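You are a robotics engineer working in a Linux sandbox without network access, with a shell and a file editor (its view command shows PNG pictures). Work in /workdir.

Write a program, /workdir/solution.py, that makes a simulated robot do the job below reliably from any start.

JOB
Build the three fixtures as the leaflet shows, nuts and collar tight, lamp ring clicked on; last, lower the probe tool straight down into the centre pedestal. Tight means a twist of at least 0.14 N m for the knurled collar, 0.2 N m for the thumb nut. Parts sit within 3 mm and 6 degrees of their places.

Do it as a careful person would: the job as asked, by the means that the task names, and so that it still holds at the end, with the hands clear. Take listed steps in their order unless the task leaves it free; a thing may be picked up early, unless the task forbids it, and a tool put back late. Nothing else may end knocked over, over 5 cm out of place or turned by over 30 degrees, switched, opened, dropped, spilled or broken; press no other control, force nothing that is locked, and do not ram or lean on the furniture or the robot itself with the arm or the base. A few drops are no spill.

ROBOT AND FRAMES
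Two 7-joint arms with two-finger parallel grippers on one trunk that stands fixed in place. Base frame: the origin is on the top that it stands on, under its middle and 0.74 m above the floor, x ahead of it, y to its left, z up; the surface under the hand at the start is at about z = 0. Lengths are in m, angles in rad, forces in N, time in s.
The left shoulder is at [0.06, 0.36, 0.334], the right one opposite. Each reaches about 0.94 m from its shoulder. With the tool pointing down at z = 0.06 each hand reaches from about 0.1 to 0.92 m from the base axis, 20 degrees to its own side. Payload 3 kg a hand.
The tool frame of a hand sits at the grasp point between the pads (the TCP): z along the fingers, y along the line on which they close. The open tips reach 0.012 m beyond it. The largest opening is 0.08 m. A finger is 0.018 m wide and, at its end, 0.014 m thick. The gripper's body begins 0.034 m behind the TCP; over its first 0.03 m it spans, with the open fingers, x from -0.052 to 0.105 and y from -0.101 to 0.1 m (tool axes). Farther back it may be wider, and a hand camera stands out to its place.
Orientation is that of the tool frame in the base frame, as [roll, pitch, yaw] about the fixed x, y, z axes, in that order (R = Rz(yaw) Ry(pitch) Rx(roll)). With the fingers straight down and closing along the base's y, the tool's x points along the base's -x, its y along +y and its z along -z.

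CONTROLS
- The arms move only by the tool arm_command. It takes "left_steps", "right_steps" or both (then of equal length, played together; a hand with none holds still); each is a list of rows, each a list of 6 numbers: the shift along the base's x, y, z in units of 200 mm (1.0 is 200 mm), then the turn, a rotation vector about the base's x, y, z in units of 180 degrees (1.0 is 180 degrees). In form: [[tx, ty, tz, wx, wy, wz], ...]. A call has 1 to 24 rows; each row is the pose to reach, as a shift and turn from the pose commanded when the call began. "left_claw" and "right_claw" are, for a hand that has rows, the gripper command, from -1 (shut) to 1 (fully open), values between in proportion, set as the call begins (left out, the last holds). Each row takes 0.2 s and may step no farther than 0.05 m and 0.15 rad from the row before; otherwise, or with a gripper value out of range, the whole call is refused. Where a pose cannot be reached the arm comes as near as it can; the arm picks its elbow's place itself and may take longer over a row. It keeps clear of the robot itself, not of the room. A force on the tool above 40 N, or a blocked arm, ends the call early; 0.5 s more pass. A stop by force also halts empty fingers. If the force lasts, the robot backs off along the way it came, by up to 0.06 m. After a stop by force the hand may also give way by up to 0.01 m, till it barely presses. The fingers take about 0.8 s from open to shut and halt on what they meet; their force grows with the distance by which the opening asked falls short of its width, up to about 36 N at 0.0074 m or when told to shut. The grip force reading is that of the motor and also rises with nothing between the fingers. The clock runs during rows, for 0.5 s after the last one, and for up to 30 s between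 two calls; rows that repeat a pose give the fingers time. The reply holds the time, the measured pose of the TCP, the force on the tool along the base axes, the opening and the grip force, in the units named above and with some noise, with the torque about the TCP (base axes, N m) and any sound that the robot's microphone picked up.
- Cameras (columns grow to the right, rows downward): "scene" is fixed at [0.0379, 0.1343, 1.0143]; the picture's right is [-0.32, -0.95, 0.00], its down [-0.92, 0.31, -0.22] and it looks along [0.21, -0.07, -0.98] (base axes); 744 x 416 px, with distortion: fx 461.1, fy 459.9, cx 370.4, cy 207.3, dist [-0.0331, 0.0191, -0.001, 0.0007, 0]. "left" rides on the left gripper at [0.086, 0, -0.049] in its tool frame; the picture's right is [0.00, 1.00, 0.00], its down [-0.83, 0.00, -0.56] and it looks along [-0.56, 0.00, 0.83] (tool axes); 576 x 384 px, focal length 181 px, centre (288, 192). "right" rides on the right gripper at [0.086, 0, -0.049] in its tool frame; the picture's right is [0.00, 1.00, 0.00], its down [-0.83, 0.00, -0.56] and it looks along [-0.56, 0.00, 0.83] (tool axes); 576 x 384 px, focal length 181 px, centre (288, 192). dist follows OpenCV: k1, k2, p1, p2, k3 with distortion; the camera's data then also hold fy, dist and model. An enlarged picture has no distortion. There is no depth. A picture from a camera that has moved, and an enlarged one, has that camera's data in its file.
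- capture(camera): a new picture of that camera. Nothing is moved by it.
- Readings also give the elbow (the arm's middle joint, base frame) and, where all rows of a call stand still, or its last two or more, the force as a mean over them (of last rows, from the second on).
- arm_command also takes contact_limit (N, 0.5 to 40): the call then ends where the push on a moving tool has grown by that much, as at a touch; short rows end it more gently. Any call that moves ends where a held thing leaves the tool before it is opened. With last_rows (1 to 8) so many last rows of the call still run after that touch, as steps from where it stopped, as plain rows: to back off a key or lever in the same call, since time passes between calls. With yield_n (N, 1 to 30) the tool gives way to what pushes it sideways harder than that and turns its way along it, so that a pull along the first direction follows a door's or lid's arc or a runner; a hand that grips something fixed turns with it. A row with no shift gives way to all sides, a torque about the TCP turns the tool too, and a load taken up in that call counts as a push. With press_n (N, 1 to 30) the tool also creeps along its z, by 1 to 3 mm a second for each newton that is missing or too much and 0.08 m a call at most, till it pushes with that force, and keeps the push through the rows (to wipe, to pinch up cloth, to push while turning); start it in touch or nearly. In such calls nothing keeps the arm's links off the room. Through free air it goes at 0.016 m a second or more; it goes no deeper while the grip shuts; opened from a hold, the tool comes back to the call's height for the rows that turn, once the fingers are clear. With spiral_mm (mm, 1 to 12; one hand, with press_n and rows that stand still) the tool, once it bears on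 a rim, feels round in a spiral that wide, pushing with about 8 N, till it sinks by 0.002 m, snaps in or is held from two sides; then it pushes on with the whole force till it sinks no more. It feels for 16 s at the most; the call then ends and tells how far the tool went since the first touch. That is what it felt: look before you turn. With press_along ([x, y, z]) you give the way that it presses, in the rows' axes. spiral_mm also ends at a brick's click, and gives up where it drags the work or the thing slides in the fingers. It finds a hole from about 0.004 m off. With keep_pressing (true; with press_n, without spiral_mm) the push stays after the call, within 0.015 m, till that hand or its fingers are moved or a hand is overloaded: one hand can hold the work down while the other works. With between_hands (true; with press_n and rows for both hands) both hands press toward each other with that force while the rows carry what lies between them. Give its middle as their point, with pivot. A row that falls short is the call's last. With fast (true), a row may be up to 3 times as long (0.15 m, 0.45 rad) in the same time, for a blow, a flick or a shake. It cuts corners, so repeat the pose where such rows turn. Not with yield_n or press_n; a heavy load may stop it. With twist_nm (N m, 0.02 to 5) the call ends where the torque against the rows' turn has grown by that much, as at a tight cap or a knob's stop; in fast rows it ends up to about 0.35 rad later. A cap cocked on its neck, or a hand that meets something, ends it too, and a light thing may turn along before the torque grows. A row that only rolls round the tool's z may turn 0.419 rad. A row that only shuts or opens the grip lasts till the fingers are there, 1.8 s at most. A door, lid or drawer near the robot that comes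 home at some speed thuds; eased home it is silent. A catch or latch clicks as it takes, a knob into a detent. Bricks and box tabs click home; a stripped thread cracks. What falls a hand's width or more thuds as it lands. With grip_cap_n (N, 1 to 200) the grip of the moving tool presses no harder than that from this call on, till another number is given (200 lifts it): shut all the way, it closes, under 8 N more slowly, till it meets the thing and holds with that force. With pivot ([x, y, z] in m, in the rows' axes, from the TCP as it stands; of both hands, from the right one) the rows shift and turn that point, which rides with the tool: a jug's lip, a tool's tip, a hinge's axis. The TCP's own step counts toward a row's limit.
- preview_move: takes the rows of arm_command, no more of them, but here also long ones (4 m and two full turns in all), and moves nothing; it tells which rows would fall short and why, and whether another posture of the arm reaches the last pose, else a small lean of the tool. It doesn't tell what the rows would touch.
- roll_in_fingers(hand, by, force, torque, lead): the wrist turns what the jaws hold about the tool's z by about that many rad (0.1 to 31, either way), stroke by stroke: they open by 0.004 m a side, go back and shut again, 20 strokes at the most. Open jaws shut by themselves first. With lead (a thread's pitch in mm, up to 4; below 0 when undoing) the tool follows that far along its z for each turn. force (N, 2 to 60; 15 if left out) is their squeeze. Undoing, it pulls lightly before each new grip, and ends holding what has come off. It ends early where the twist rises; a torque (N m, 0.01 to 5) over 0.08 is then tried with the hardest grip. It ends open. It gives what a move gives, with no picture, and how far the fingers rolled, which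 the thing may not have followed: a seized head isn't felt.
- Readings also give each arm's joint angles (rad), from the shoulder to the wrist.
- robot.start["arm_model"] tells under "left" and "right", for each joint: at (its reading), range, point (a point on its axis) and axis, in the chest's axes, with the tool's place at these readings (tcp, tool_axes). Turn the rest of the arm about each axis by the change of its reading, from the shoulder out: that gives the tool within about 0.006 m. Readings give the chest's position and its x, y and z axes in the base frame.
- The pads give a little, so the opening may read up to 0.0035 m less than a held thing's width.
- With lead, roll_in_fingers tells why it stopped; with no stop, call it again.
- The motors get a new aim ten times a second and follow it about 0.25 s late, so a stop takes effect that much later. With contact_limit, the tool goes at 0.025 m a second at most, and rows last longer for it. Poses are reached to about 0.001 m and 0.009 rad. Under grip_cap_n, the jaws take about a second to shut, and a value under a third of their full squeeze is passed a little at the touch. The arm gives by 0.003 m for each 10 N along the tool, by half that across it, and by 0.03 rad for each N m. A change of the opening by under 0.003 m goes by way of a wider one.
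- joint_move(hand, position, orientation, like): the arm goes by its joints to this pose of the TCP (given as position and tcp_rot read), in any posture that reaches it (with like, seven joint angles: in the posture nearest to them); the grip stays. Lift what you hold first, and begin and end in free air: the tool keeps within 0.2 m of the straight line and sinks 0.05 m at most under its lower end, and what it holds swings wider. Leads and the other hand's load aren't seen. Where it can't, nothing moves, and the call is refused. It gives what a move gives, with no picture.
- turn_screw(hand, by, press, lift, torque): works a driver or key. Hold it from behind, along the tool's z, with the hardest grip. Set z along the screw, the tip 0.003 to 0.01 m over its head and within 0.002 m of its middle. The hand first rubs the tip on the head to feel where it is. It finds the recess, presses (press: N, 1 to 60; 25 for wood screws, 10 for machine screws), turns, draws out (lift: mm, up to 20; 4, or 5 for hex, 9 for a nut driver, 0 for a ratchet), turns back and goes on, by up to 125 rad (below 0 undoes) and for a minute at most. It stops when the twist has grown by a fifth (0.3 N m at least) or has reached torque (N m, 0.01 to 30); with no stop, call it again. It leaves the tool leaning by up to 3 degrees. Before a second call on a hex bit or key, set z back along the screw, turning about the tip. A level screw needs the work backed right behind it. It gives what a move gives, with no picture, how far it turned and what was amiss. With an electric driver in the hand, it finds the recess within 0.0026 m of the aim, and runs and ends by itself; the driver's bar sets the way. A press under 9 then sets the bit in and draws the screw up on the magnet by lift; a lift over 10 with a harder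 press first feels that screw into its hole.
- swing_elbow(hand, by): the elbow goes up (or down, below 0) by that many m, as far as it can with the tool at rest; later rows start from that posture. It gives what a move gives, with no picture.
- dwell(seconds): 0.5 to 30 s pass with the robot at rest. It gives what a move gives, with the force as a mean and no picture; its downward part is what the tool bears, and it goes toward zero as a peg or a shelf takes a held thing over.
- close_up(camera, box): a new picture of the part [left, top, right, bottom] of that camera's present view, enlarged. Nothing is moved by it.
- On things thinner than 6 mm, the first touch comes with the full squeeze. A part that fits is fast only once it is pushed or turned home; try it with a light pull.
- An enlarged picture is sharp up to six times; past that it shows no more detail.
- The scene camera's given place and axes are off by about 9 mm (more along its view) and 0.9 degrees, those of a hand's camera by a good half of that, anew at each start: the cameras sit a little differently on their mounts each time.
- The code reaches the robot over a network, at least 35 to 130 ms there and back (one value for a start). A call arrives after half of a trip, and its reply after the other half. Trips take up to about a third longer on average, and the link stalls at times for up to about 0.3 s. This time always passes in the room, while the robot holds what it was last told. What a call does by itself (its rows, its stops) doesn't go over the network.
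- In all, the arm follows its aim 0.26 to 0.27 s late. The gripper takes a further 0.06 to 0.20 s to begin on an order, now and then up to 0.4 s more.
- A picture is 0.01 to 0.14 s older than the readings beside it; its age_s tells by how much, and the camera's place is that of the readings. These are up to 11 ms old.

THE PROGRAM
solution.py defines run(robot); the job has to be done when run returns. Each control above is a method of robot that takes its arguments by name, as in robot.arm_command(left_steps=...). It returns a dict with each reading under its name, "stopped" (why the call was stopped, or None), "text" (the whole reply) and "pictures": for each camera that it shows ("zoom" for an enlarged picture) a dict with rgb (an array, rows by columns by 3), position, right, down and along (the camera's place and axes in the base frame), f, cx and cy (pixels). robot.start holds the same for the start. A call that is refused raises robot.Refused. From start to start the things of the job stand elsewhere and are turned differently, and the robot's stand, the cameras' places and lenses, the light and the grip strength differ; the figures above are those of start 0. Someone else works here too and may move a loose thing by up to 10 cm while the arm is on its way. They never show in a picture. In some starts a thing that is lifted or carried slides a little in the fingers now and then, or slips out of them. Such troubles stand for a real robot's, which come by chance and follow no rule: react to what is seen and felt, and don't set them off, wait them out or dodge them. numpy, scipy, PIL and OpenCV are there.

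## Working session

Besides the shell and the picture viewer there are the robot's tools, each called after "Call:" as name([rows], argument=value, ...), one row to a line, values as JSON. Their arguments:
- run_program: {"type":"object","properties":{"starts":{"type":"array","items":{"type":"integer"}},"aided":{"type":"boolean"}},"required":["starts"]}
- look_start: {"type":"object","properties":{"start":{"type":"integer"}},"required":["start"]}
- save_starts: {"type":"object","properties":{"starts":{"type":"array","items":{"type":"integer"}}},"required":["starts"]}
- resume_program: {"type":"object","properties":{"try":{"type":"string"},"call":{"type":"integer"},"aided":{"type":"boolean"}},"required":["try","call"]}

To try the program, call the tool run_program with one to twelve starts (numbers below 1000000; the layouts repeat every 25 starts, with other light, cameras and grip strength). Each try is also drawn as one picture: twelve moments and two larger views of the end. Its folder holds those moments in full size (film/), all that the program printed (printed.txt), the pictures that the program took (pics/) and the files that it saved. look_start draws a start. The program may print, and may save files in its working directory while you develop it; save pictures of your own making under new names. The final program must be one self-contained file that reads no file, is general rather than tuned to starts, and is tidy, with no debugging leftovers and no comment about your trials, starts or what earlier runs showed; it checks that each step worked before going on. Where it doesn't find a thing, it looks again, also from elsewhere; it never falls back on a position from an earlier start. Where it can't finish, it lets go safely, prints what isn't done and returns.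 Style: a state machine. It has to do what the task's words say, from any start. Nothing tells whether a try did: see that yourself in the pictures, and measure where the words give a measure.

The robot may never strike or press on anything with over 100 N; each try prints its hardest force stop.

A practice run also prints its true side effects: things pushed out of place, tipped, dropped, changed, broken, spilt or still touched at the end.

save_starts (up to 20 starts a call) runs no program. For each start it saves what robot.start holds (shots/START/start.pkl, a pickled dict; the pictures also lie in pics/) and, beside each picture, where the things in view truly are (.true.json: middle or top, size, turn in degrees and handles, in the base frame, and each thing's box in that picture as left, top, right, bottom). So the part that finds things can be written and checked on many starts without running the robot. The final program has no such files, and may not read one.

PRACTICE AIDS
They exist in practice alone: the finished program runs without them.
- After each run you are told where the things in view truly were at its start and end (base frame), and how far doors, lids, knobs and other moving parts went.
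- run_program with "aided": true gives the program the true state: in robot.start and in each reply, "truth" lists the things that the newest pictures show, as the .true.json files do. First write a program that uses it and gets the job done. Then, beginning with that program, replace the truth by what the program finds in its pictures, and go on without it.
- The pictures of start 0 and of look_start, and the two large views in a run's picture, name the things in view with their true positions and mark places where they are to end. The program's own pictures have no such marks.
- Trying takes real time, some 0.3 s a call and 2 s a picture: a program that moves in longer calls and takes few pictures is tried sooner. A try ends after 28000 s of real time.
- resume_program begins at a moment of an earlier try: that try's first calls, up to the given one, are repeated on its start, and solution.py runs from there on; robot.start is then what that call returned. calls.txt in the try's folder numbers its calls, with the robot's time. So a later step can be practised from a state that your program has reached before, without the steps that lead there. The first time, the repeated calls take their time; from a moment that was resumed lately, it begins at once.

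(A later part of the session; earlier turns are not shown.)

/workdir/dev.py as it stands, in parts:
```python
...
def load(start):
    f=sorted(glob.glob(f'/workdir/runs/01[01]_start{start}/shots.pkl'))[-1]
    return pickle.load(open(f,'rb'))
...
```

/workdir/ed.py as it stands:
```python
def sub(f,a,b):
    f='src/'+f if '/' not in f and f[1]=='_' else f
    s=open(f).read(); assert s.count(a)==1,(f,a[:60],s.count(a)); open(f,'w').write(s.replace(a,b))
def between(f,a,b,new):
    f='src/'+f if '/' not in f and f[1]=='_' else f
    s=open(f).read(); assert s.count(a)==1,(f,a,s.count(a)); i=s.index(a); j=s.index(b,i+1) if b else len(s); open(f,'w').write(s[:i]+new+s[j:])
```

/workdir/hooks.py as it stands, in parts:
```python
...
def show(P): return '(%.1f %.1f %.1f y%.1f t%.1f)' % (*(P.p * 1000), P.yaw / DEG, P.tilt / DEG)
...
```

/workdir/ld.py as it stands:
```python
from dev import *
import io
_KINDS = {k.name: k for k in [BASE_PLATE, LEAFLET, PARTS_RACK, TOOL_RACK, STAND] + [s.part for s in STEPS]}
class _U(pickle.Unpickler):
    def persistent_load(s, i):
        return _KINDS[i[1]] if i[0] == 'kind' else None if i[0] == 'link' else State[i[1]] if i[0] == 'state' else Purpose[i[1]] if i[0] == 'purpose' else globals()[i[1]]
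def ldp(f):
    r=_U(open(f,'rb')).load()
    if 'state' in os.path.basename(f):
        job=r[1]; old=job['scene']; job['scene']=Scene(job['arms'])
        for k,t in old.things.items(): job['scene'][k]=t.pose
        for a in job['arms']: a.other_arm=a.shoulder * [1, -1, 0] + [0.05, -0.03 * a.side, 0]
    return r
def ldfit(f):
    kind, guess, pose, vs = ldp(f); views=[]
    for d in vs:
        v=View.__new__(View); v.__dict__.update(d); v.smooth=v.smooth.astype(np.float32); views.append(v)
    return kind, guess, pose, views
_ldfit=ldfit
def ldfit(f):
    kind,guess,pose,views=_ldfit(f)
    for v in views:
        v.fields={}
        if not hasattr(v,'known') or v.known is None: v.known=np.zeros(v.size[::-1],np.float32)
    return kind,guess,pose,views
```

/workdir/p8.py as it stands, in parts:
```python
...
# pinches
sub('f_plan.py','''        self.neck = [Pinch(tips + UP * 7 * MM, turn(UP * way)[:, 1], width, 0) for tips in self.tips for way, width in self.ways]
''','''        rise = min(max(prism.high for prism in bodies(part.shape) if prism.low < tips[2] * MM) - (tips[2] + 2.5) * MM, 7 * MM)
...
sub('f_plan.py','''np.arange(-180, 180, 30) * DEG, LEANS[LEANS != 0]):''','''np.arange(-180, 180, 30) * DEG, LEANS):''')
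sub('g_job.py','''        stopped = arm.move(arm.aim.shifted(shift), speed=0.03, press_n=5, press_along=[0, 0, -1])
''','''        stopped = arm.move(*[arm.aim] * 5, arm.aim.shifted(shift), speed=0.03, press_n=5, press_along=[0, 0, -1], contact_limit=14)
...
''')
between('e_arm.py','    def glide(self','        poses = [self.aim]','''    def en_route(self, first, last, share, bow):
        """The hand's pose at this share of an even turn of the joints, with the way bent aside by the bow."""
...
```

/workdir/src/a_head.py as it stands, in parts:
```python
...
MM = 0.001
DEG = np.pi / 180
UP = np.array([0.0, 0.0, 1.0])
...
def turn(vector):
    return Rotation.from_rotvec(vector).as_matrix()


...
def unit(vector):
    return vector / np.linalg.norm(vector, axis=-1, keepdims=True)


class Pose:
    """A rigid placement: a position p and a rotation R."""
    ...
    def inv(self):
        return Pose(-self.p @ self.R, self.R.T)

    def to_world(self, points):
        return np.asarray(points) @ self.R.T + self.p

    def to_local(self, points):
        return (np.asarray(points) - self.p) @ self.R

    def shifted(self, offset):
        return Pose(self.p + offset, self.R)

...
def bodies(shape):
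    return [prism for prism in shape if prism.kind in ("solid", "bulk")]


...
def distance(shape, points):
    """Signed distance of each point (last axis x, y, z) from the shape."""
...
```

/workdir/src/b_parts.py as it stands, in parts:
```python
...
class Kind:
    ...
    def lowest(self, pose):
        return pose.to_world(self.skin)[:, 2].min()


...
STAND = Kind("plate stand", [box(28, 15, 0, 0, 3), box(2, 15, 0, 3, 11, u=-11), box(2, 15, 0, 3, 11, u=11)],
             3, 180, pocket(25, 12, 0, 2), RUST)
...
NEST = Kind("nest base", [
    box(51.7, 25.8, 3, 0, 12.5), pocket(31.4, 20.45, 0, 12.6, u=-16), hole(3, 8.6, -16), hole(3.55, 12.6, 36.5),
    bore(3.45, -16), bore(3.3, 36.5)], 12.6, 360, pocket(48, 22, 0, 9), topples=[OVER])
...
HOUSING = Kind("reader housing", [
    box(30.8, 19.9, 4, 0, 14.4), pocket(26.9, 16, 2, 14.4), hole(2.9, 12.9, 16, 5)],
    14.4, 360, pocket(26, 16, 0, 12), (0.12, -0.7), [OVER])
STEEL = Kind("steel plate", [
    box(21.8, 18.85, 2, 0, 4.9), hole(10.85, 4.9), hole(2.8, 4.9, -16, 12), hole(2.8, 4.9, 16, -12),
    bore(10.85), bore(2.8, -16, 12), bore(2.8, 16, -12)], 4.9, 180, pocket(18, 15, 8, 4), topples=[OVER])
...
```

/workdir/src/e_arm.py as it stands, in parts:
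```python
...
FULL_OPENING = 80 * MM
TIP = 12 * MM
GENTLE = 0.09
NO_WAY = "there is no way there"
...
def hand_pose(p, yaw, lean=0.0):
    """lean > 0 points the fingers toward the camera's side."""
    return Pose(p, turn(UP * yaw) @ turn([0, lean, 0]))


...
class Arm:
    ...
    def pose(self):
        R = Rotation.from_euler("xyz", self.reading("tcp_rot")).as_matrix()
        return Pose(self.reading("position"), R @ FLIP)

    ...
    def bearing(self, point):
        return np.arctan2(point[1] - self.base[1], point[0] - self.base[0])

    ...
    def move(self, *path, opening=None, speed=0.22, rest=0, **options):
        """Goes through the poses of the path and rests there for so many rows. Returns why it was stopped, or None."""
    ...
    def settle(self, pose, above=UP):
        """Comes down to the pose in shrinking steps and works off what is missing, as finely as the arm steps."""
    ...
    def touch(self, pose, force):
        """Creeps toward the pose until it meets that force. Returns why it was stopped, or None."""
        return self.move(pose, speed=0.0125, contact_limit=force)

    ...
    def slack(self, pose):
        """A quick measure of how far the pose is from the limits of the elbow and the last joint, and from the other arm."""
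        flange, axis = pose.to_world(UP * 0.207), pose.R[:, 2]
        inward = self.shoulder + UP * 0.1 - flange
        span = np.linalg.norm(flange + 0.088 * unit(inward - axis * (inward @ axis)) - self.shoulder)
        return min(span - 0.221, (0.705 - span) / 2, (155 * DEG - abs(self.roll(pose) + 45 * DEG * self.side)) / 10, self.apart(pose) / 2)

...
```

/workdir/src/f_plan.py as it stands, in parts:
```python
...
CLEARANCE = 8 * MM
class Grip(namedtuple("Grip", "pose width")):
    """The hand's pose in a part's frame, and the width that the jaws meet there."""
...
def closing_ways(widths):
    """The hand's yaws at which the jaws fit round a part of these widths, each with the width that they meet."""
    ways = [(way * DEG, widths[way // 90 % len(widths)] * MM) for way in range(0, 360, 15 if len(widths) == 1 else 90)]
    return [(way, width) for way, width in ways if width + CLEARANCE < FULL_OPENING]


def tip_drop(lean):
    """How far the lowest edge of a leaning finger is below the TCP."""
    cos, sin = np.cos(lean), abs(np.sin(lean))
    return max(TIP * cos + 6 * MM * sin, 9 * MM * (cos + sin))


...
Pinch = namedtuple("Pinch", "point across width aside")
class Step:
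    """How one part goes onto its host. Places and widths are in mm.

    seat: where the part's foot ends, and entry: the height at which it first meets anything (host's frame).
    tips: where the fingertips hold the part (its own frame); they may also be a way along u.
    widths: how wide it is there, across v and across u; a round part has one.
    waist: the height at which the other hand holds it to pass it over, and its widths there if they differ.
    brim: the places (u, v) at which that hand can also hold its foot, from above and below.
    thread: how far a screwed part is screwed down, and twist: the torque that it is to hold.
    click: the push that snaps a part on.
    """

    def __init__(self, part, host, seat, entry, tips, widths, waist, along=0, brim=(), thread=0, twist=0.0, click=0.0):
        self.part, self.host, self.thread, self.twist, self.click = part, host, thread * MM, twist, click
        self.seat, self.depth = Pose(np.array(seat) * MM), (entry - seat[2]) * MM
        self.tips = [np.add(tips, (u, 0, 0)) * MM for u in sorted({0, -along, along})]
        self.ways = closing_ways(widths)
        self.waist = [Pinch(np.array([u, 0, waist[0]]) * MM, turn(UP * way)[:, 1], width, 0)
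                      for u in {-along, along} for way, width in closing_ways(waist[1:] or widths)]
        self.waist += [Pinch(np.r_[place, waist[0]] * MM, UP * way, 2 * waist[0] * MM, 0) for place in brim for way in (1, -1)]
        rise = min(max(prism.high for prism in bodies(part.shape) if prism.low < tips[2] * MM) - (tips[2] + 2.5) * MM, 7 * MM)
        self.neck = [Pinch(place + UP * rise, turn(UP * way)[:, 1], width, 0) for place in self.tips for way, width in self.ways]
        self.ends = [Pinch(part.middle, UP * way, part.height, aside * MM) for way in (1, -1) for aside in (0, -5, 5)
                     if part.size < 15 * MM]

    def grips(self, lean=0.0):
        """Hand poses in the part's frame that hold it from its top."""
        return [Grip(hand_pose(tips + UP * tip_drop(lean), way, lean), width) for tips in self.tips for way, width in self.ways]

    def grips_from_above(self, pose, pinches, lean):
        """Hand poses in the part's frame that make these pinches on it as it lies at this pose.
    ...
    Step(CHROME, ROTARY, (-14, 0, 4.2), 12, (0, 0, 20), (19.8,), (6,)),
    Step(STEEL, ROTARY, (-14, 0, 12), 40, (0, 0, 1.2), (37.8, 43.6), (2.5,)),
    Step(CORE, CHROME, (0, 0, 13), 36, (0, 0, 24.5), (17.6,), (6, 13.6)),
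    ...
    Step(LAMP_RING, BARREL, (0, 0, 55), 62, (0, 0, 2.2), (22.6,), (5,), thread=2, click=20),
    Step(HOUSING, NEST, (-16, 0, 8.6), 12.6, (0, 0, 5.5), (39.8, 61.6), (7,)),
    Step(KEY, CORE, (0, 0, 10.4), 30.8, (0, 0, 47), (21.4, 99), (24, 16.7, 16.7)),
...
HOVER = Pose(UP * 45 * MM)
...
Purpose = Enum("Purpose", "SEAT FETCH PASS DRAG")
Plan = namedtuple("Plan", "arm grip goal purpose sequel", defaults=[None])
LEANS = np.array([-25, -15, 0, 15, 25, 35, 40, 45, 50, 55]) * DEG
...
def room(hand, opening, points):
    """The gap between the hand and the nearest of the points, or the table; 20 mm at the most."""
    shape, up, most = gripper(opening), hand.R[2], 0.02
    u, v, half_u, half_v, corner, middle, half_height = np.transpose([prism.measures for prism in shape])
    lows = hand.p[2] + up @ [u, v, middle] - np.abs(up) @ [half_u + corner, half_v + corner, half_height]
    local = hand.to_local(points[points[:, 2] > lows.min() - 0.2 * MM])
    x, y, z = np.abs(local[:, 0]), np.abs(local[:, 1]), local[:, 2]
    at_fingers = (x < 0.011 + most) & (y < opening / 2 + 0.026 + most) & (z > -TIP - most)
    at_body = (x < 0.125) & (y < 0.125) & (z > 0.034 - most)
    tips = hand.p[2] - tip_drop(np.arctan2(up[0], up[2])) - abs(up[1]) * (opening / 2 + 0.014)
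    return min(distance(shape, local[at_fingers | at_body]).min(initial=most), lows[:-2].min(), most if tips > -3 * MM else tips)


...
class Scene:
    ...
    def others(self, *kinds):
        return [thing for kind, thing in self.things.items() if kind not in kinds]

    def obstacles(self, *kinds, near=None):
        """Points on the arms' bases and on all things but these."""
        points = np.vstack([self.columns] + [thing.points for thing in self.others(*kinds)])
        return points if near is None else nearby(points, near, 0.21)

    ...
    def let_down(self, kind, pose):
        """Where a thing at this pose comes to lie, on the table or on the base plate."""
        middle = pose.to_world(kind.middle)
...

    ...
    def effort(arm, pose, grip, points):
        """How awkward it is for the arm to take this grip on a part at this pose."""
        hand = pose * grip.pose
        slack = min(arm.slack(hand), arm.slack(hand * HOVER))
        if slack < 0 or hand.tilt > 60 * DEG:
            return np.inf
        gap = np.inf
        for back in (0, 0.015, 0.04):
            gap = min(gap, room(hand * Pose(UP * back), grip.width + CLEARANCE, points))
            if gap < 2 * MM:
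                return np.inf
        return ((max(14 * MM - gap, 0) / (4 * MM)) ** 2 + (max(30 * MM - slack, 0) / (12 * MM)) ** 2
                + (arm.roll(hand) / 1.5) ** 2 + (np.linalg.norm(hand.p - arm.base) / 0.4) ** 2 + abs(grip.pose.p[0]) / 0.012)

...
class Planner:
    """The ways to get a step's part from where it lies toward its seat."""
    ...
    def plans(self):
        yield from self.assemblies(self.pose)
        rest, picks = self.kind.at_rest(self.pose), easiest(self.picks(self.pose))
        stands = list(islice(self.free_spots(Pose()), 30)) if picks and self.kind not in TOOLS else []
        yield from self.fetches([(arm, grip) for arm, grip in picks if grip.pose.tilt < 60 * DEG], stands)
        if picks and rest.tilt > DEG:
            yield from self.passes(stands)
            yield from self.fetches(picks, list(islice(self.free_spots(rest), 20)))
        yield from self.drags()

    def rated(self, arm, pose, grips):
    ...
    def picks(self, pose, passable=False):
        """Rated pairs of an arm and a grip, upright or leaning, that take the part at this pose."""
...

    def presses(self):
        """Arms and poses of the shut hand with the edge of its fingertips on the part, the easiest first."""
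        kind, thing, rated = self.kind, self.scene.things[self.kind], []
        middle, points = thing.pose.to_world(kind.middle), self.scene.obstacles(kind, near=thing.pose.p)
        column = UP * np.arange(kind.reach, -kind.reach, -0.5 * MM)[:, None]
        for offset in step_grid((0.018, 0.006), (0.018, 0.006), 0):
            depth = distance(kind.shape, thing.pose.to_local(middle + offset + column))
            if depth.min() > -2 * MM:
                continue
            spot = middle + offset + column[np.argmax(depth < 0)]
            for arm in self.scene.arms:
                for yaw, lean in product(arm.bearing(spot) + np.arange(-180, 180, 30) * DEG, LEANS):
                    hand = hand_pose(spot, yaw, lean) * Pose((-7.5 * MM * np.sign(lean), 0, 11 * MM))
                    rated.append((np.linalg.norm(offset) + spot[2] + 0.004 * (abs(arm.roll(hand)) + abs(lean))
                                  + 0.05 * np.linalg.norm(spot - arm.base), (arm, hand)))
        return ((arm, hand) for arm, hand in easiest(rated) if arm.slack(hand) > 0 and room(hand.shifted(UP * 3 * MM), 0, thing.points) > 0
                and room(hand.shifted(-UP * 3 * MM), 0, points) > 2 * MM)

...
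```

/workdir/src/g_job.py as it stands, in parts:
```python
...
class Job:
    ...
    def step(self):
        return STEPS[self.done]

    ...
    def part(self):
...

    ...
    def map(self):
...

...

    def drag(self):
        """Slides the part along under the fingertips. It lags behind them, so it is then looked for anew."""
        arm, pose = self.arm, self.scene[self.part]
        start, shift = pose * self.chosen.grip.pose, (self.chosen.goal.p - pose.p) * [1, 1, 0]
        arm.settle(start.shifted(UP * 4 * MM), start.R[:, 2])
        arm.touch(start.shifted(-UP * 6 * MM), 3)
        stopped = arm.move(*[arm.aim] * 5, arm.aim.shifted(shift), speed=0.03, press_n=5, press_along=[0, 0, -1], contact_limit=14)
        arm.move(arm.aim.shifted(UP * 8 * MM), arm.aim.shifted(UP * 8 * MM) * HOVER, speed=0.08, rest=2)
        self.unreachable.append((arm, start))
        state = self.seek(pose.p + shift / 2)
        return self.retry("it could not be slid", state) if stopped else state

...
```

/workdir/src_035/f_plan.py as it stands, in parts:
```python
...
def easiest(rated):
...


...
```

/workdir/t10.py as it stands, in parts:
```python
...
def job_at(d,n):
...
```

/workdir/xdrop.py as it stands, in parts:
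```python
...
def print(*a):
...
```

```bash
cd /workdir && python3 - <<'E'
import json,glob,numpy as np
f=glob.glob(f'/workdir/shots/0/**/*scene*.true.json',recursive=True)[0]
print(json.load(open(f))['things'][0])
R={}
for s in range(12):
    T={}
    for f in glob.glob(f'/workdir/shots/{s}/**/*.true.json',recursive=True):
        for t in json.load(open(f))['things']:
            p=[v for k,v in t.items() if k.startswith('middle') or k.startswith('centre') or k.startswith('position') or k=='at']
            if not p: continue
            p=p[0]
            T[t['name']+('L' if p[1]>0 else 'R')]=p
    for n,p in T.items():
        R.setdefault(n,[]).append('%d,%d:%d'%(p[0]*1000,p[1]*1000,np.hypot(p[0]-0.06,abs(p[1])-0.36)*1000))
for n,v in R.items(): print(n,' '.join(v))
E
```

```text
{'name': 'rotary base', 'centre': [0.23, 0.202, 0.009], 'size': [0.092, 0.052, 0.017], 'yaw': -80.0, 'tilt': 0, 'foot_top_z': [0.0, 0.017], 'box': [295, 212, 342, 252]}
rotary baseL 230,202:232 200,75:317 247,206:242 136,98:272 119,115:252 251,222:235 225,217:218 267,237:240 235,205:233 195,203:207 171,185:207
steel plateL 339,216:313 261,228:240 325,174:323 323,257:282 268,174:279 326,180:321 313,253:274 347,206:325 330,215:306 344,198:326 290,237:260 249,251:218
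chrome barrelL 405,288:352 405,288:352 405,288:352 405,288:352 405,288:352 405,288:352 405,288:352 405,288:352 405,288:352 405,288:352 405,288:352 405,288:352
blue ringL 186,322:131 200,283:159 180,302:133 234,194:240 209,294:162 181,248:164 160,289:122 144,238:148 338,366:278 231,311:177 223,249:197 186,314:134
brass coreL 405,246:363 405,246:363 405,246:363 405,246:363 405,246:363 405,246:363 405,246:363 405,246:363 405,246:363 405,246:363 405,246:363 405,246:363
trial key toolR 405,-325:346 405,-325:346 405,-325:346 405,-325:346 405,-325:346 405,-325:346 405,-325:346 405,-325:346 405,-325:346 405,-325:346 405,-325:346 405,-325:346
pedestal blockR 220,-321:164 208,-456:176 218,-448:180 318,-467:279 249,-383:190 315,-455:272 267,-447:224 293,-416:239 214,-352:154 183,-435:144 320,-397:262
green cellL 383,415:327 377,412:321 341,338:281 422,374:362 440,406:382 297,307:242 289,409:234 311,366:251 217,393:160 316,268:272 220,366:160 456,403:398
spring contactL 405,204:378 405,204:378 405,204:378 405,204:378 405,204:378 405,204:378 405,204:378 405,204:378 405,204:378 405,204:378 405,204:378 405,204:378
pedestal barrelL 405,162:397 405,162:397 405,162:397 405,162:397 405,162:397 405,162:397 405,162:397 405,162:397 405,162:397 405,162:397 405,162:397 405,162:397
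trial probe toolR 405,-269:356 405,-269:356 405,-269:356 405,-269:356 405,-269:356 405,-269:356 405,-269:356 405,-269:356 405,-269:356 405,-269:356 405,-269:356 405,-269:356
nest baseR 134,-187:188 199,-245:180 178,-261:154 249,-306:196 215,-254:187 181,-207:195 205,-290:161 185,-333:127 137,-231:150 156,-196:190 159,-207:182
reader housingR 326,-348:266 325,-344:265 269,-313:214 337,-328:278 329,-321:271 296,-298:244 328,-347:268 319,-294:267 330,-285:280 242,-316:187 289,-315:233
trial stylus toolR 405,-381:345 405,-381:345 405,-381:345 405,-381:345 405,-381:345 405,-381:345 405,-381:345 405,-381:345 405,-381:345 405,-381:345 405,-381:345 405,-381:345
knurled collarL 312,304:258 315,307:260 322,292:270 226,260:193 325,305:270 339,340:279 348,326:290 322,320:265 348,288:296 338,333:279 311,307:256 309,323:251
lamp ringL 323,413:268 386,373:326 256,324:199 297,406:241 305,419:252 352,387:293 179,384:121 378,416:322 254,384:195 273,365:213 352,419:297
thumb nutL 457,351:397 485,344:425 467,381:407
thumb nutR 461,-395:402
leafletR 571,-35:605
```

```bash
cd /workdir && cat > x1.py <<'E'
from t10 import *
job=job_at('035_start7',160); sc=job.scene; pl=Planner(sc,job.step); pose=pl.pose; kind=pl.kind; step=pl.step
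print(show(pose), pose.R[:,2], show(sc[STAND]), [ (k.name,show(t.pose)) for k,t in sc.things.items() if np.linalg.norm(t.pose.p-pose.p)<0.15])
pts=sc.obstacles(kind,near=pose.p)
for lean in LEANS[:6]:
    gs=step.grips_from_above(pose, step.waist + step.neck + step.ends, lean)+step.grips(lean)
    for g in gs:
        h=pose*g.pose
        o=[]
        for arm in sc.arms:
            gap=room(h,g.width+CLEARANCE,pts)
            who=min(sc.others(kind),key=lambda t:room(h,g.width+CLEARANCE,t.points)).kind.name
            o.append('%.0f'%(arm.slack(h)*1000))
        print('lean',round(lean/DEG),show(h),'w%.0f'%(g.width*1000),o,'gap %.1f'%(gap*1000),who,'self %.1f'%(1000*room(g.pose.shifted(UP), g.width + CLEARANCE, kind.skin + UP)))
E
python3 x1.py 2>&1 | head -70
```

```text
(337.9 227.0 7.5 yaw 5.5 tilt 20.5) [0.35 0.03 0.94] (328.3 212.2 -0.0 yaw 90.0 tilt 0.0) [('parts rack', '(403.6 225.1 0.0 yaw -90.0 tilt 0.1)'), ('brass core', '(403.6 246.1 4.0 yaw -90.0 tilt 0.1)'), ('spring contact', '(403.6 204.1 4.0 yaw -90.0 tilt 0.1)'), ('pedestal barrel', '(403.6 162.1 4.0 yaw -90.0 tilt 0.1)'), ('plate stand', '(328.3 212.2 -0.0 yaw 90.0 tilt 0.0)'), ('green cell', '(309.8 366.0 -0.0 yaw 0.0 tilt 0.0)'), ('knurled collar', '(321.5 320.5 0.0 yaw -0.0 tilt 0.0)'), ('first thumb nut', '(428.3 225.9 11.6 yaw 52.9 tilt 89.9)'), ('chrome barrel', '(309.9 83.0 16.0 yaw -150.0 tilt 0.1)'), ('steel plate', '(337.9 227.0 7.5 yaw 5.5 tilt 20.5)')]
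lean -25 (338.8 227.1 16.2 yaw 5.5 tilt 25.0) w38 ['-1', '19'] gap -5.1 plate stand self 4.0
lean -25 (338.8 227.1 14.4 yaw 95.6 tilt 25.0) w44 ['-19', '63'] gap -6.0 spring contact self 4.5
lean -25 (338.8 227.1 16.2 yaw -174.5 tilt 25.0) w38 ['89', '41'] gap -7.9 pedestal barrel self 4.0
lean -25 (338.8 227.1 14.4 yaw -84.4 tilt 25.0) w44 ['12', '-19'] gap -0.4 knurled collar self 4.5
lean -25 (338.8 227.1 16.2 yaw 5.5 tilt 25.0) w38 ['-1', '19'] gap -5.1 plate stand self 4.0
lean -25 (338.8 227.1 14.4 yaw 95.6 tilt 25.0) w44 ['-19', '63'] gap -6.0 spring contact self 4.5
lean -25 (338.8 227.1 16.2 yaw -174.5 tilt 25.0) w38 ['89', '41'] gap -7.9 pedestal barrel self 4.0
lean -25 (338.8 227.1 14.4 yaw -84.4 tilt 25.0) w44 ['12', '-19'] gap -0.4 knurled collar self 4.5
lean -25 (343.0 227.5 21.2 yaw 5.5 tilt 4.5) w38 ['18', '38'] gap -2.2 plate stand self 4.0
lean -25 (343.0 227.5 21.2 yaw 90.9 tilt 32.0) w44 ['-11', '77'] gap -17.2 spring contact self 4.0
lean -25 (343.0 227.5 21.2 yaw -174.4 tilt 45.5) w38 ['88', '15'] gap -30.9 pedestal barrel self 4.0
lean -25 (343.0 227.5 21.2 yaw -79.9 tilt 31.8) w44 ['61', '-28'] gap -7.4 brass core self 4.0
lean -15 (338.8 227.1 16.0 yaw 5.5 tilt 15.0) w38 ['3', '27'] gap -5.1 plate stand self 4.0
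lean -15 (338.8 227.1 14.2 yaw 95.6 tilt 15.0) w44 ['-19', '54'] gap -3.0 spring contact self 4.5
lean -15 (338.8 227.1 16.0 yaw -174.5 tilt 15.0) w38 ['66', '52'] gap -5.1 plate stand self 4.0
lean -15 (338.8 227.1 14.2 yaw -84.4 tilt 15.0) w44 ['14', '-19'] gap -0.2 plate stand self 4.5
lean -15 (338.8 227.1 15.9 yaw 5.5 tilt 15.0) w38 ['3', '27'] gap -5.1 plate stand self 4.0
lean -15 (338.8 227.1 14.2 yaw 95.6 tilt 15.0) w44 ['-19', '54'] gap -3.0 spring contact self 4.5
lean -15 (338.8 227.1 15.9 yaw -174.5 tilt 15.0) w38 ['66', '52'] gap -5.1 plate stand self 4.0
lean -15 (338.8 227.1 14.2 yaw -84.4 tilt 15.0) w44 ['14', '-19'] gap -0.1 plate stand self 4.5
lean -15 (342.9 227.4 20.9 yaw 5.5 tilt 5.5) w38 ['41', '48'] gap -1.9 plate stand self 4.0
lean -15 (342.9 227.4 20.9 yaw 92.8 tilt 25.3) w44 ['-14', '66'] gap -14.8 spring contact self 4.0
lean -15 (342.9 227.4 20.9 yaw -174.4 tilt 35.5) w38 ['88', '27'] gap -21.0 pedestal barrel self 4.0
lean -15 (342.9 227.4 20.9 yaw -81.7 tilt 25.1) w44 ['68', '-24'] gap -6.7 brass core self 4.0
lean 0 (338.8 227.1 14.8 yaw 5.5 tilt 0.1) w38 ['27', '41'] gap -5.1 plate stand self 4.0
lean 0 (338.8 227.1 13.0 yaw 95.6 tilt 0.0) w44 ['-19', '40'] gap -0.4 plate stand self 4.5
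lean 0 (338.8 227.1 14.8 yaw -174.5 tilt 0.1) w38 ['27', '41'] gap -5.1 plate stand self 4.0
lean 0 (338.8 227.1 13.0 yaw -84.4 tilt 0.0) w44 ['27', '-19'] gap -0.4 plate stand self 4.5
lean 0 (338.8 227.1 14.7 yaw 5.5 tilt 0.1) w38 ['27', '41'] gap -5.1 plate stand self 4.0
lean 0 (338.8 227.1 13.0 yaw 95.6 tilt 0.0) w44 ['-19', '40'] gap -0.4 plate stand self 4.5
lean 0 (338.8 227.1 14.7 yaw -174.5 tilt 0.1) w38 ['27', '41'] gap -5.1 plate stand self 4.0
lean 0 (338.8 227.1 13.0 yaw -84.4 tilt 0.0) w44 ['27', '-19'] gap -0.4 plate stand self 4.5
lean 0 (342.5 227.4 19.9 yaw 5.5 tilt 20.5) w38 ['86', '45'] gap -5.0 pedestal barrel self 4.0
lean 0 (342.5 227.4 19.9 yaw 95.5 tilt 20.5) w44 ['-19', '45'] gap -7.2 spring contact self 4.0
lean 0 (342.5 227.4 19.9 yaw -174.5 tilt 20.5) w38 ['86', '45'] gap -5.0 pedestal barrel self 4.0
lean 0 (342.5 227.4 19.9 yaw -84.5 tilt 20.5) w44 ['86', '-20'] gap -7.2 spring contact self 4.0
lean 15 (338.8 227.1 16.0 yaw 5.5 tilt 15.0) w38 ['66', '52'] gap -5.1 plate stand self 4.0
lean 15 (338.8 227.1 14.2 yaw 95.6 tilt 15.0) w44 ['-19', '29'] gap -0.2 plate stand self 4.5
lean 15 (338.8 227.1 16.0 yaw -174.5 tilt 15.0) w38 ['3', '27'] gap -5.1 plate stand self 4.0
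lean 15 (338.8 227.1 14.2 yaw -84.4 tilt 15.0) w44 ['53', '-19'] gap -3.0 spring contact self 4.5
lean 15 (338.8 227.1 15.9 yaw 5.5 tilt 15.0) w38 ['66', '52'] gap -5.1 plate stand self 4.0
lean 15 (338.8 227.1 14.2 yaw 95.6 tilt 15.0) w44 ['-19', '29'] gap -0.1 plate stand self 4.5
lean 15 (338.8 227.1 15.9 yaw -174.5 tilt 15.0) w38 ['3', '27'] gap -5.1 plate stand self 4.0
lean 15 (338.8 227.1 14.2 yaw -84.4 tilt 15.0) w44 ['53', '-19'] gap -3.0 spring contact self 4.5
lean 15 (342.9 227.4 20.9 yaw 5.6 tilt 35.5) w38 ['138', '27'] gap -21.0 pedestal barrel self 4.0
lean 15 (342.9 227.4 20.9 yaw 98.3 tilt 25.1) w44 ['-23', '22'] gap -6.7 brass core self 4.0
lean 15 (342.9 227.4 20.9 yaw -174.5 tilt 5.5) w38 ['41', '48'] gap -1.9 plate stand self 4.0
lean 15 (342.9 227.4 20.9 yaw -87.2 tilt 25.3) w44 ['112', '-15'] gap -14.8 spring contact self 4.0
lean 25 (338.8 227.1 16.2 yaw 5.5 tilt 25.0) w38 ['99', '41'] gap -7.9 pedestal barrel self 4.0
lean 25 (338.8 227.1 14.4 yaw 95.6 tilt 25.0) w44 ['-19', '22'] gap -0.1 plate stand self 4.5
lean 25 (338.8 227.1 16.2 yaw -174.5 tilt 25.0) w38 ['-1', '19'] gap -5.1 plate stand self 4.0
lean 25 (338.8 227.1 14.4 yaw -84.4 tilt 25.0) w44 ['76', '-19'] gap -6.0 spring contact self 4.5
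lean 25 (338.8 227.1 16.2 yaw 5.5 tilt 25.0) w38 ['99', '41'] gap -7.9 pedestal barrel self 4.0
lean 25 (338.8 227.1 14.4 yaw 95.6 tilt 25.0) w44 ['-19', '22'] gap -0.1 plate stand self 4.5
lean 25 (338.8 227.1 16.2 yaw -174.5 tilt 25.0) w38 ['-1', '19'] gap -5.1 plate stand self 4.0
lean 25 (338.8 227.1 14.4 yaw -84.4 tilt 25.0) w44 ['76', '-19'] gap -6.0 spring contact self 4.5
lean 25 (343.0 227.5 21.2 yaw 5.6 tilt 45.5) w38 ['138', '15'] gap -30.9 pedestal barrel self 4.0
lean 25 (343.0 227.5 21.2 yaw 100.1 tilt 31.8) w44 ['-27', '7'] gap -7.4 brass core self 4.0
lean 25 (343.0 227.5 21.2 yaw -174.5 tilt 4.5) w38 ['18', '38'] gap -2.2 plate stand self 4.0
lean 25 (343.0 227.5 21.2 yaw -89.1 tilt 32.0) w44 ['132', '-12'] gap -17.2 spring contact self 4.0
lean 35 (338.8 227.1 16.1 yaw 5.6 tilt 35.0) w38 ['135', '29'] gap -19.8 pedestal barrel self 4.0
lean 35 (338.8 227.1 14.3 yaw 95.6 tilt 35.0) w44 ['-19', '9'] gap -0.2 plate stand self 4.5
lean 35 (338.8 227.1 16.1 yaw -174.5 tilt 35.0) w38 ['1', '12'] gap -5.1 plate stand self 4.0
lean 35 (338.8 227.1 14.3 yaw -84.4 tilt 35.0) w44 ['104', '-19'] gap -10.4 pedestal barrel self 4.5
lean 35 (338.8 227.1 16.0 yaw 5.6 tilt 35.0) w38 ['135', '29'] gap -19.8 pedestal barrel self 4.0
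lean 35 (338.8 227.1 14.3 yaw 95.6 tilt 35.0) w44 ['-19', '9'] gap -0.1 plate stand self 4.5
lean 35 (338.8 227.1 16.0 yaw -174.5 tilt 35.0) w38 ['1', '12'] gap -5.1 plate stand self 4.0
lean 35 (338.8 227.1 14.3 yaw -84.4 tilt 35.0) w44 ['104', '-19'] gap -10.4 pedestal barrel self 4.5
lean 35 (343.0 227.4 21.0 yaw 5.6 tilt 55.5) w38 ['136', '3'] gap -39.5 leaflet self 4.0
```

```bash
cd /workdir && cp -r src src_036 && cat > p9.py <<'E'
from ed import *
# grips may be shifted sideways for every closing way
between('f_plan.py','        self.tips = [np.add(tips','        self.ends = [','''        sideways = sorted({0, -along, along})
        self.holds = [((tips + turn(UP * way)[:, 0] * aside) * MM, way, width) for aside in sideways for way, width in closing_ways(widths)]
        self.waist = [Pinch((UP * waist[0] + turn(UP * way)[:, 0] * aside) * MM, turn(UP * way)[:, 1], width, 0)
                      for aside in sideways for way, width in closing_ways(waist[1:] or widths) if aside or part is STEEL or not along]
        self.waist += [Pinch(np.r_[place, waist[0]] * MM, UP * way, 2 * waist[0] * MM, 0) for place in brim for way in (1, -1)]
        rise = min(max(prism.high for prism in bodies(part.shape) if prism.low < tips[2] * MM) - (tips[2] + 2.5) * MM, 7 * MM)
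        self.neck = [Pinch(place + UP * rise, turn(UP * way)[:, 1], width, 0) for place, way, width in self.holds]
''')
sub('f_plan.py',' if aside or part is STEEL or not along]',']')
sub('f_plan.py','for tips in self.tips for way, width in self.ways]','for tips, way, width in self.holds]')
sub('f_plan.py','they may also be a way along u.','along: how far to either side of that they may be.')
sub('f_plan.py','(37.8, 43.6), (2.5,)),','(37.8, 43.6), (2.5,), along=13),')
sub('f_plan.py','(39.8, 61.6), (7,)),','(39.8, 61.6), (7,), along=12),')
sub('f_plan.py','abs(grip.pose.p[0]) / 0.012)','abs(grip.pose.p @ grip.pose.R[:, 0]) / 0.012)')
E
python3 p9.py && cat dev.py | head -30 && cat t8.py c8 t9.py
```

```text
import os; os.environ["OMP_NUM_THREADS"]=os.environ["OPENBLAS_NUM_THREADS"]="1"
"""helpers for offline work"""
import pickle,glob,os
from PIL import Image
from mont import mont
_src=''.join(open(f).read() for f in sorted(glob.glob('/workdir/src/[a-y]_*.py')))
exec(compile(_src,'solution_src','exec'))
np.set_printoptions(precision=2,suppress=True,linewidth=200)
def overlay(view,items,gamma=0.7,crop=None,scale=1,size=None):
    im=(255*(view.smooth/255)**gamma).astype(np.uint8)
    if scale!=1: im=cv2.resize(im,None,fx=scale,fy=scale,interpolation=cv2.INTER_CUBIC)
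    allp=[]
    for shape,pose in items:
        e=Edges(shape,pose,view,0.6*MM,np.clip(shape_size(shape)/25,0.6*MM,3*MM))
        if not len(e.points): continue
        e.match(0.4*MM); ok=(np.abs(e.errors(pose))<np.maximum(0.45*MM,1.1*e.scale))&(e.weight>0.25)
        allp.append(e.pixels)
        for p,o in zip(e.pixels,ok):
            cv2.circle(im,tuple(int(round(x*16)) for x in (p+.5)*scale-.5),12,(0,255,0) if o else (255,0,255),-1,cv2.LINE_AA,4)
    I=Image.fromarray(im)
    if crop and allp:
        a=np.vstack(allp)*scale; lo=a.min(0)-crop; hi=a.max(0)+crop
        I=I.crop((int(max(lo[0],0)),int(max(lo[1],0)),int(min(hi[0],I.width)),int(min(hi[1],I.height))))
    if size:
        k=min(size[0]/I.width,size[1]/I.height); I=I.resize((int(I.width*k),int(I.height*k)),Image.LANCZOS)
    return I.rotate(180)
def show(P): return '(%.1f %.1f %.1f yaw %.1f tilt %.1f)'%(*(P.p*1000),P.yaw/DEG,P.tilt/DEG)
import json
def load(start):
    f=sorted(glob.glob(f'/workdir/runs/01[01]_start{start}/shots.pkl'))[-1]
"""coverage of the planner for dropped parts: random rest poses"""
from t4 import *
cv2.setNumThreads(1)
def scene_at(st,done):
    job=job_of(st); sc=job.scene
    for step in STEPS[:done]: sc[step.part]=Pose.level((sc[step.host]*step.seat).p,-90*DEG)
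    job.done=done; job.fastened=False
    for a in job.arms:
        rest=hand_pose((0.36,0.64*a.side,0.28),20*DEG*a.side); a.aim=rest; job.link.readings=dict(job.link.readings); job.link.readings[a.hand+'_joint angles']=a.posture([rest])[0]
    return job
def solve(job):
    sc,step=job.scene,job.step; s=''; job.rounds=0
    for k in range(4):
        pose=sc[step.part]; t=time.time(); r=job.plan(); p=job.chosen; t=time.time()-t
        if r is not State.APPROACH: return s+' FAIL %.0fs'%t
        s+=' %s-%s%.0f'%(p.purpose.name.lower(),p.arm.hand[0],(pose*p.grip.pose).tilt/DEG)+(' %.0fs'%t if t>5 else '')
        if p.purpose is Purpose.PASS: s+='@%.0f,%.0f'%tuple((p.goal*p.sequel.grip.pose).p[::2]*1000); p=p.sequel
        if p.purpose is Purpose.SEAT: return s
        sc[step.part]=sc.let_down(step.part,p.goal) if p.purpose is Purpose.DRAG else p.goal
    return s+' LOOP'
if __name__=='__main__':
    rng=np.random.default_rng(int(sys.argv[1]))
    for n in range(int(sys.argv[2])):
        done=int(rng.integers(18)); st=int(rng.integers(12)); job=scene_at(st,done); sc=job.scene; kind=job.part
        a,b=sc[kind].p,sc.seat(job.step).p
        k=int(rng.integers(len(kind.rests)-1+(kind not in TOOLS and kind not in (BARREL,CONTACT)))); rest=(kind.rests[1:]+[Pose()])[k]
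        for tries in range(200):
            xy=a+(b-a)*rng.uniform(0,1)+rng.normal(0,0.04,3); xy[2]=0
            pose=Pose.level(xy,rng.uniform(-np.pi,np.pi))*rest
            pts=pose.to_world(kind.skin)
            if sc.over_plate(pose.to_world(kind.middle)): pose=pose.shifted(UP*0.012); pts=pts+UP*0.012
            if all(distance(t.kind.shape,t.pose.to_local(pts)).min()>-0.3*MM for t in sc.others(kind,LEAFLET)) and cKDTree(sc.columns).query(pts)[0].min()>.008 and min(np.linalg.norm(pose.p-a.base) for a in job.arms)>.11 and sc[LEAFLET].to_local(pts)[:,2].min()>0: break
        sc[kind]=pose
        print(n,st,kind.name,show(Pose(pose.to_world(kind.middle),pose.R)),solve(job),flush=True)
(timeout ${3:-500} python3 t8.py $1 ${2:-30} > /tmp/a.txt 2>&1 & timeout ${3:-500} python3 t8.py $(($1+1)) ${2:-30} > /tmp/b.txt 2>&1; wait); cat /tmp/a.txt /tmp/b.txt | sed -E 's/\.[0-9]//g; s/yaw /y/; s/tilt /t/' > /tmp/c.txt; wc -l < /tmp/c.txt; grep -vE "\)  (fetch-[lr][0-9]+ )?seat-[lr]0$" /tmp/c.txt
"""planner on the hard real cases"""
from t8 import *
import ld
C=[('033_start8',165,CHROME,(358,205,18),None),]
from tb import case
def tumb(ids,mid):
    mid=np.array(mid)*MM; V=[]
    for i in ids:
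        kind,scene,views=case(i); V.append(max(views,key=lambda v:min(*v.project(mid)[0],*(v.size-v.project(mid)[0]))).behind(scene.blockers(kind,mid)))
    f=ld.find_tumbled(kind,mid,V)
    return kind.name,{k.name:(t.pose.p,t.pose.R) for k,t in scene.things.items()}|{kind.name:(f.pose.p,f.pose.R)}
if not os.path.exists('cache/hard.pkl'):
    pickle.dump([tumb(*c) for c in (((62,63),(363,208,16)),((102,103),(374,183,16)),((107,),(438,-341,25)),((59,60),(443,175,16)),((86,),(417,-556,25)),((80,),(286,-362,16)))],open('cache/hard.pkl','wb'))
ks={k.name:k for k in [BASE_PLATE,LEAFLET,PARTS_RACK,TOOL_RACK,STAND]+[s.part for s in STEPS]}
H=pickle.load(open('cache/hard.pkl','rb'))
def hard(n):
    name,things=H[n]; done=[s.part.name for s in STEPS].index(name); job=scene_at(8,done); job.scene.things={}
    for k,(p,R) in things.items(): job.scene[ks[k]]=Pose(p,R)
    return job
if __name__=='__main__':
  for n in map(int,sys.argv[1:]):
    job=hard(n); pose=job.scene[job.part]
    print(n,job.part.name,show(Pose(pose.to_world(job.part.middle),pose.R)),solve(job),flush=True)
```

```bash
cd /workdir && cat > p10.py <<'E'
from ed import *
sub('f_plan.py','abs(grip.pose.p @ grip.pose.R[:, 0]) / 0.012)','np.linalg.norm(grip.pose.p[:2]) / 0.012)')
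sub('f_plan.py','''        yield from self.drags()
''','''        recessed = self.kind in (NEST, HOUSING) and self.pose.tilt < 5 * DEG
        for fingers in (self.presses, self.pushers) if recessed else (self.pushers, self.presses):
            yield from self.drags(fingers)
''')
between('f_plan.py','    def presses(self):',None,'''    def presses(self, ahead):
        """Rated arms, poses and openings that set the edge of the shut fingertips on the part, to catch in its recesses."""
        kind, thing = self.kind, self.scene.things[self.kind]
        column = UP * np.arange(kind.reach, -kind.reach, -0.5 * MM)[:, None] + thing.pose.to_world(kind.middle)
        for behind in (0, 0.008, -0.008):
            depth = distance(kind.shape, thing.pose.to_local(column - ahead * behind))
            spot = column[np.argmax(depth < 0)] - ahead * behind
            for arm, roll, lean in product(self.scene.arms, np.arange(-180, 180, 30) * DEG, LEANS) if depth.min() < -2 * MM else ():
                hand = hand_pose(spot, arm.bearing(spot) + roll, lean) * Pose((-7.5 * MM * np.sign(lean), 0, 11 * MM))
                if arm.slack(hand) > 0 and room(hand.shifted(UP * 3 * MM), 0, thing.points) > 0:
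                    yield abs(behind) / 0.004, (arm, hand.shifted(-UP * 4 * MM), 0)

    def pushers(self, ahead):
        """Rated arms, poses and openings that put the side of a finger right behind the part as it is to go ahead."""
        points, middle, side = self.scene.things[self.kind].points, self.pose.to_world(self.kind.middle), np.cross(UP, ahead)
        in_line = points[np.abs((points - middle) @ side) < 8 * MM]
        back = (middle + ahead * (((in_line - middle) @ ahead).min() - 5 * MM)) * [1, 1, 0]
        faces = ((0, FINGER), (FULL_OPENING, -FULL_OPENING / 2), (FULL_OPENING, FULL_OPENING / 2 + FINGER))
        heights = np.arange(in_line[:, 2].min() + 2 * MM, in_line[:, 2].max() - 2 * MM, 5 * MM)[:4]
        for arm, way, lean, (opening, face), height in product(self.scene.arms, (side, -side), LEANS, faces, heights):
            hand = hand_pose(back - ahead * face + UP * (height + tip_drop(lean) + 1.5 * MM), np.arctan2(way[1], way[0]), lean)
            if arm.slack(hand) > 0 and room(hand, opening, points) > MM:
                yield (height - heights[0]) / 0.004, (arm, hand, opening)

    def drags(self, fingers):
        """Ways to slide a part that cannot be gripped to a place where it can, with the fingers set on in that manner."""
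        scene, pose, kind = self.scene, self.pose, self.kind
        points, others = scene.obstacles(kind, near=pose.p), np.vstack([thing.points for thing in scene.others(kind)])
        tree = cKDTree(others[others[:, 2] > kind.lowest(pose) + 2 * MM])
        outward = min(scene.arms, key=lambda arm: np.linalg.norm(pose.p - arm.base)).bearing(pose.p)

        def crowding(offset):
            return np.count_nonzero(tree.query(scene.things[kind].points + offset, distance_upper_bound=6 * MM)[0] < np.inf)

        @lru_cache(maxsize=None)
        def starts(way):
            return easiest((effort + abs(arm.roll(hand)) + hand.tilt + 12 * np.linalg.norm(hand.p - arm.base), (arm, hand, opening))
                           for effort, (arm, hand, opening) in fingers(turn(UP * way)[:, 0]) if room(hand, opening, points) > 2 * MM)

        for length, way in product(np.arange(0.04, 0.17, 0.02), outward + np.array(sorted(range(-180, 180, 20), key=abs)) * DEG):
            shift = turn(UP * way)[:, 0] * length
            lane, goal = np.linspace(0, 1, 9)[1:, None] * shift, pose.shifted(shift)
            if crowding(shift) or max(map(crowding, lane)) > crowding(0):
                continue
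            plans = (Plan(arm, Grip(pose.inv() * hand, opening - CLEARANCE), goal, Purpose.DRAG) for arm, hand, opening in starts(way)
                     if all(arm.slack(moved) > 0 and room(moved, opening, points) > 2 * MM for moved in map(hand.shifted, lane)))
            plans = list(islice(plans, 2))
            if plans and any(effort < 14 for effort, _ in self.picks(scene.let_down(kind, goal))):
                yield from plans


''')
sub('e_arm.py','TIP = 12 * MM\n','TIP, FINGER = 12 * MM, 14 * MM\n')
sub('f_plan.py','(opening / 2 + 0.014)','(opening / 2 + FINGER)')
between('g_job.py','    def drag(self):','        self.unreachable.append((arm, start))','''    def drag(self):
        """Slides the part along, under the fingertips or ahead of one. It may lag or stray, so it is then looked for anew."""
        arm, pose = self.arm, self.scene[self.part]
        start, shift = pose * self.chosen.grip.pose, (self.chosen.goal.p - pose.p) * [1, 1, 0]
        arm.settle(start * Pose(UP * 12 * MM), start.R[:, 2])
        press = dict(press_n=5, press_along=[0, 0, -1]) if arm.touch(start, 3) else {}
        stopped = arm.move(arm.aim.shifted(shift), speed=0.025, rest=1, contact_limit=14, **press)
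        clear = arm.aim.shifted(unit(UP - unit(shift)) * 6 * MM)
        arm.move(clear, clear * HOVER, speed=0.08, rest=2)
''')
E
python3 p10.py && time python3 t10.py 035_start7:343 035_start7:160 035_start7:166 035_start7:98 033_start8:133 035_start10:421 035_start7:47 031_start6:184
```

```text
035_start7:343 lamp ring (177.9 383.8 4.8 yaw 0.0 tilt 0.0)  drag-l50[39.  8.] fetch-l40 seat-l0
035_start7:160 steel plate (338.8 227.1 9.8 yaw 5.5 tilt 20.5)  fetch-l6 seat-l0
035_start7:166 steel plate (323.3 224.1 9.4 yaw 1.9 tilt 19.6)  fetch-l5 seat-l0
first thumb nut: there is no way to grip it
035_start7:98 first thumb nut (435.0 220.8 11.6 yaw 52.9 tilt 89.9)  FAIL 1s
033_start8:133 first thumb nut (440.4 173.7 11.1 yaw 117.0 tilt 54.5)  drag-l15[-2. 40.] fetch-l25 seat-l0
035_start10:421 probe tool (414.7 -216.3 9.4 yaw -141.8 tilt 90.5)  drag-r0[95. 30.] pass-r25@420,160
035_start7:47 nest base (184.7 -332.6 6.3 yaw -83.8 tilt 0.0)  drag-r50[18. 57.] fetch-l25 seat-l0
blue ring: there is no way to grip it
031_start6:184 blue ring (160.5 289.2 4.4 yaw -0.0 tilt 0.0)  FAIL 3s
real	0m25.967s
user	0m25.625s
sys	0m0.200s
```

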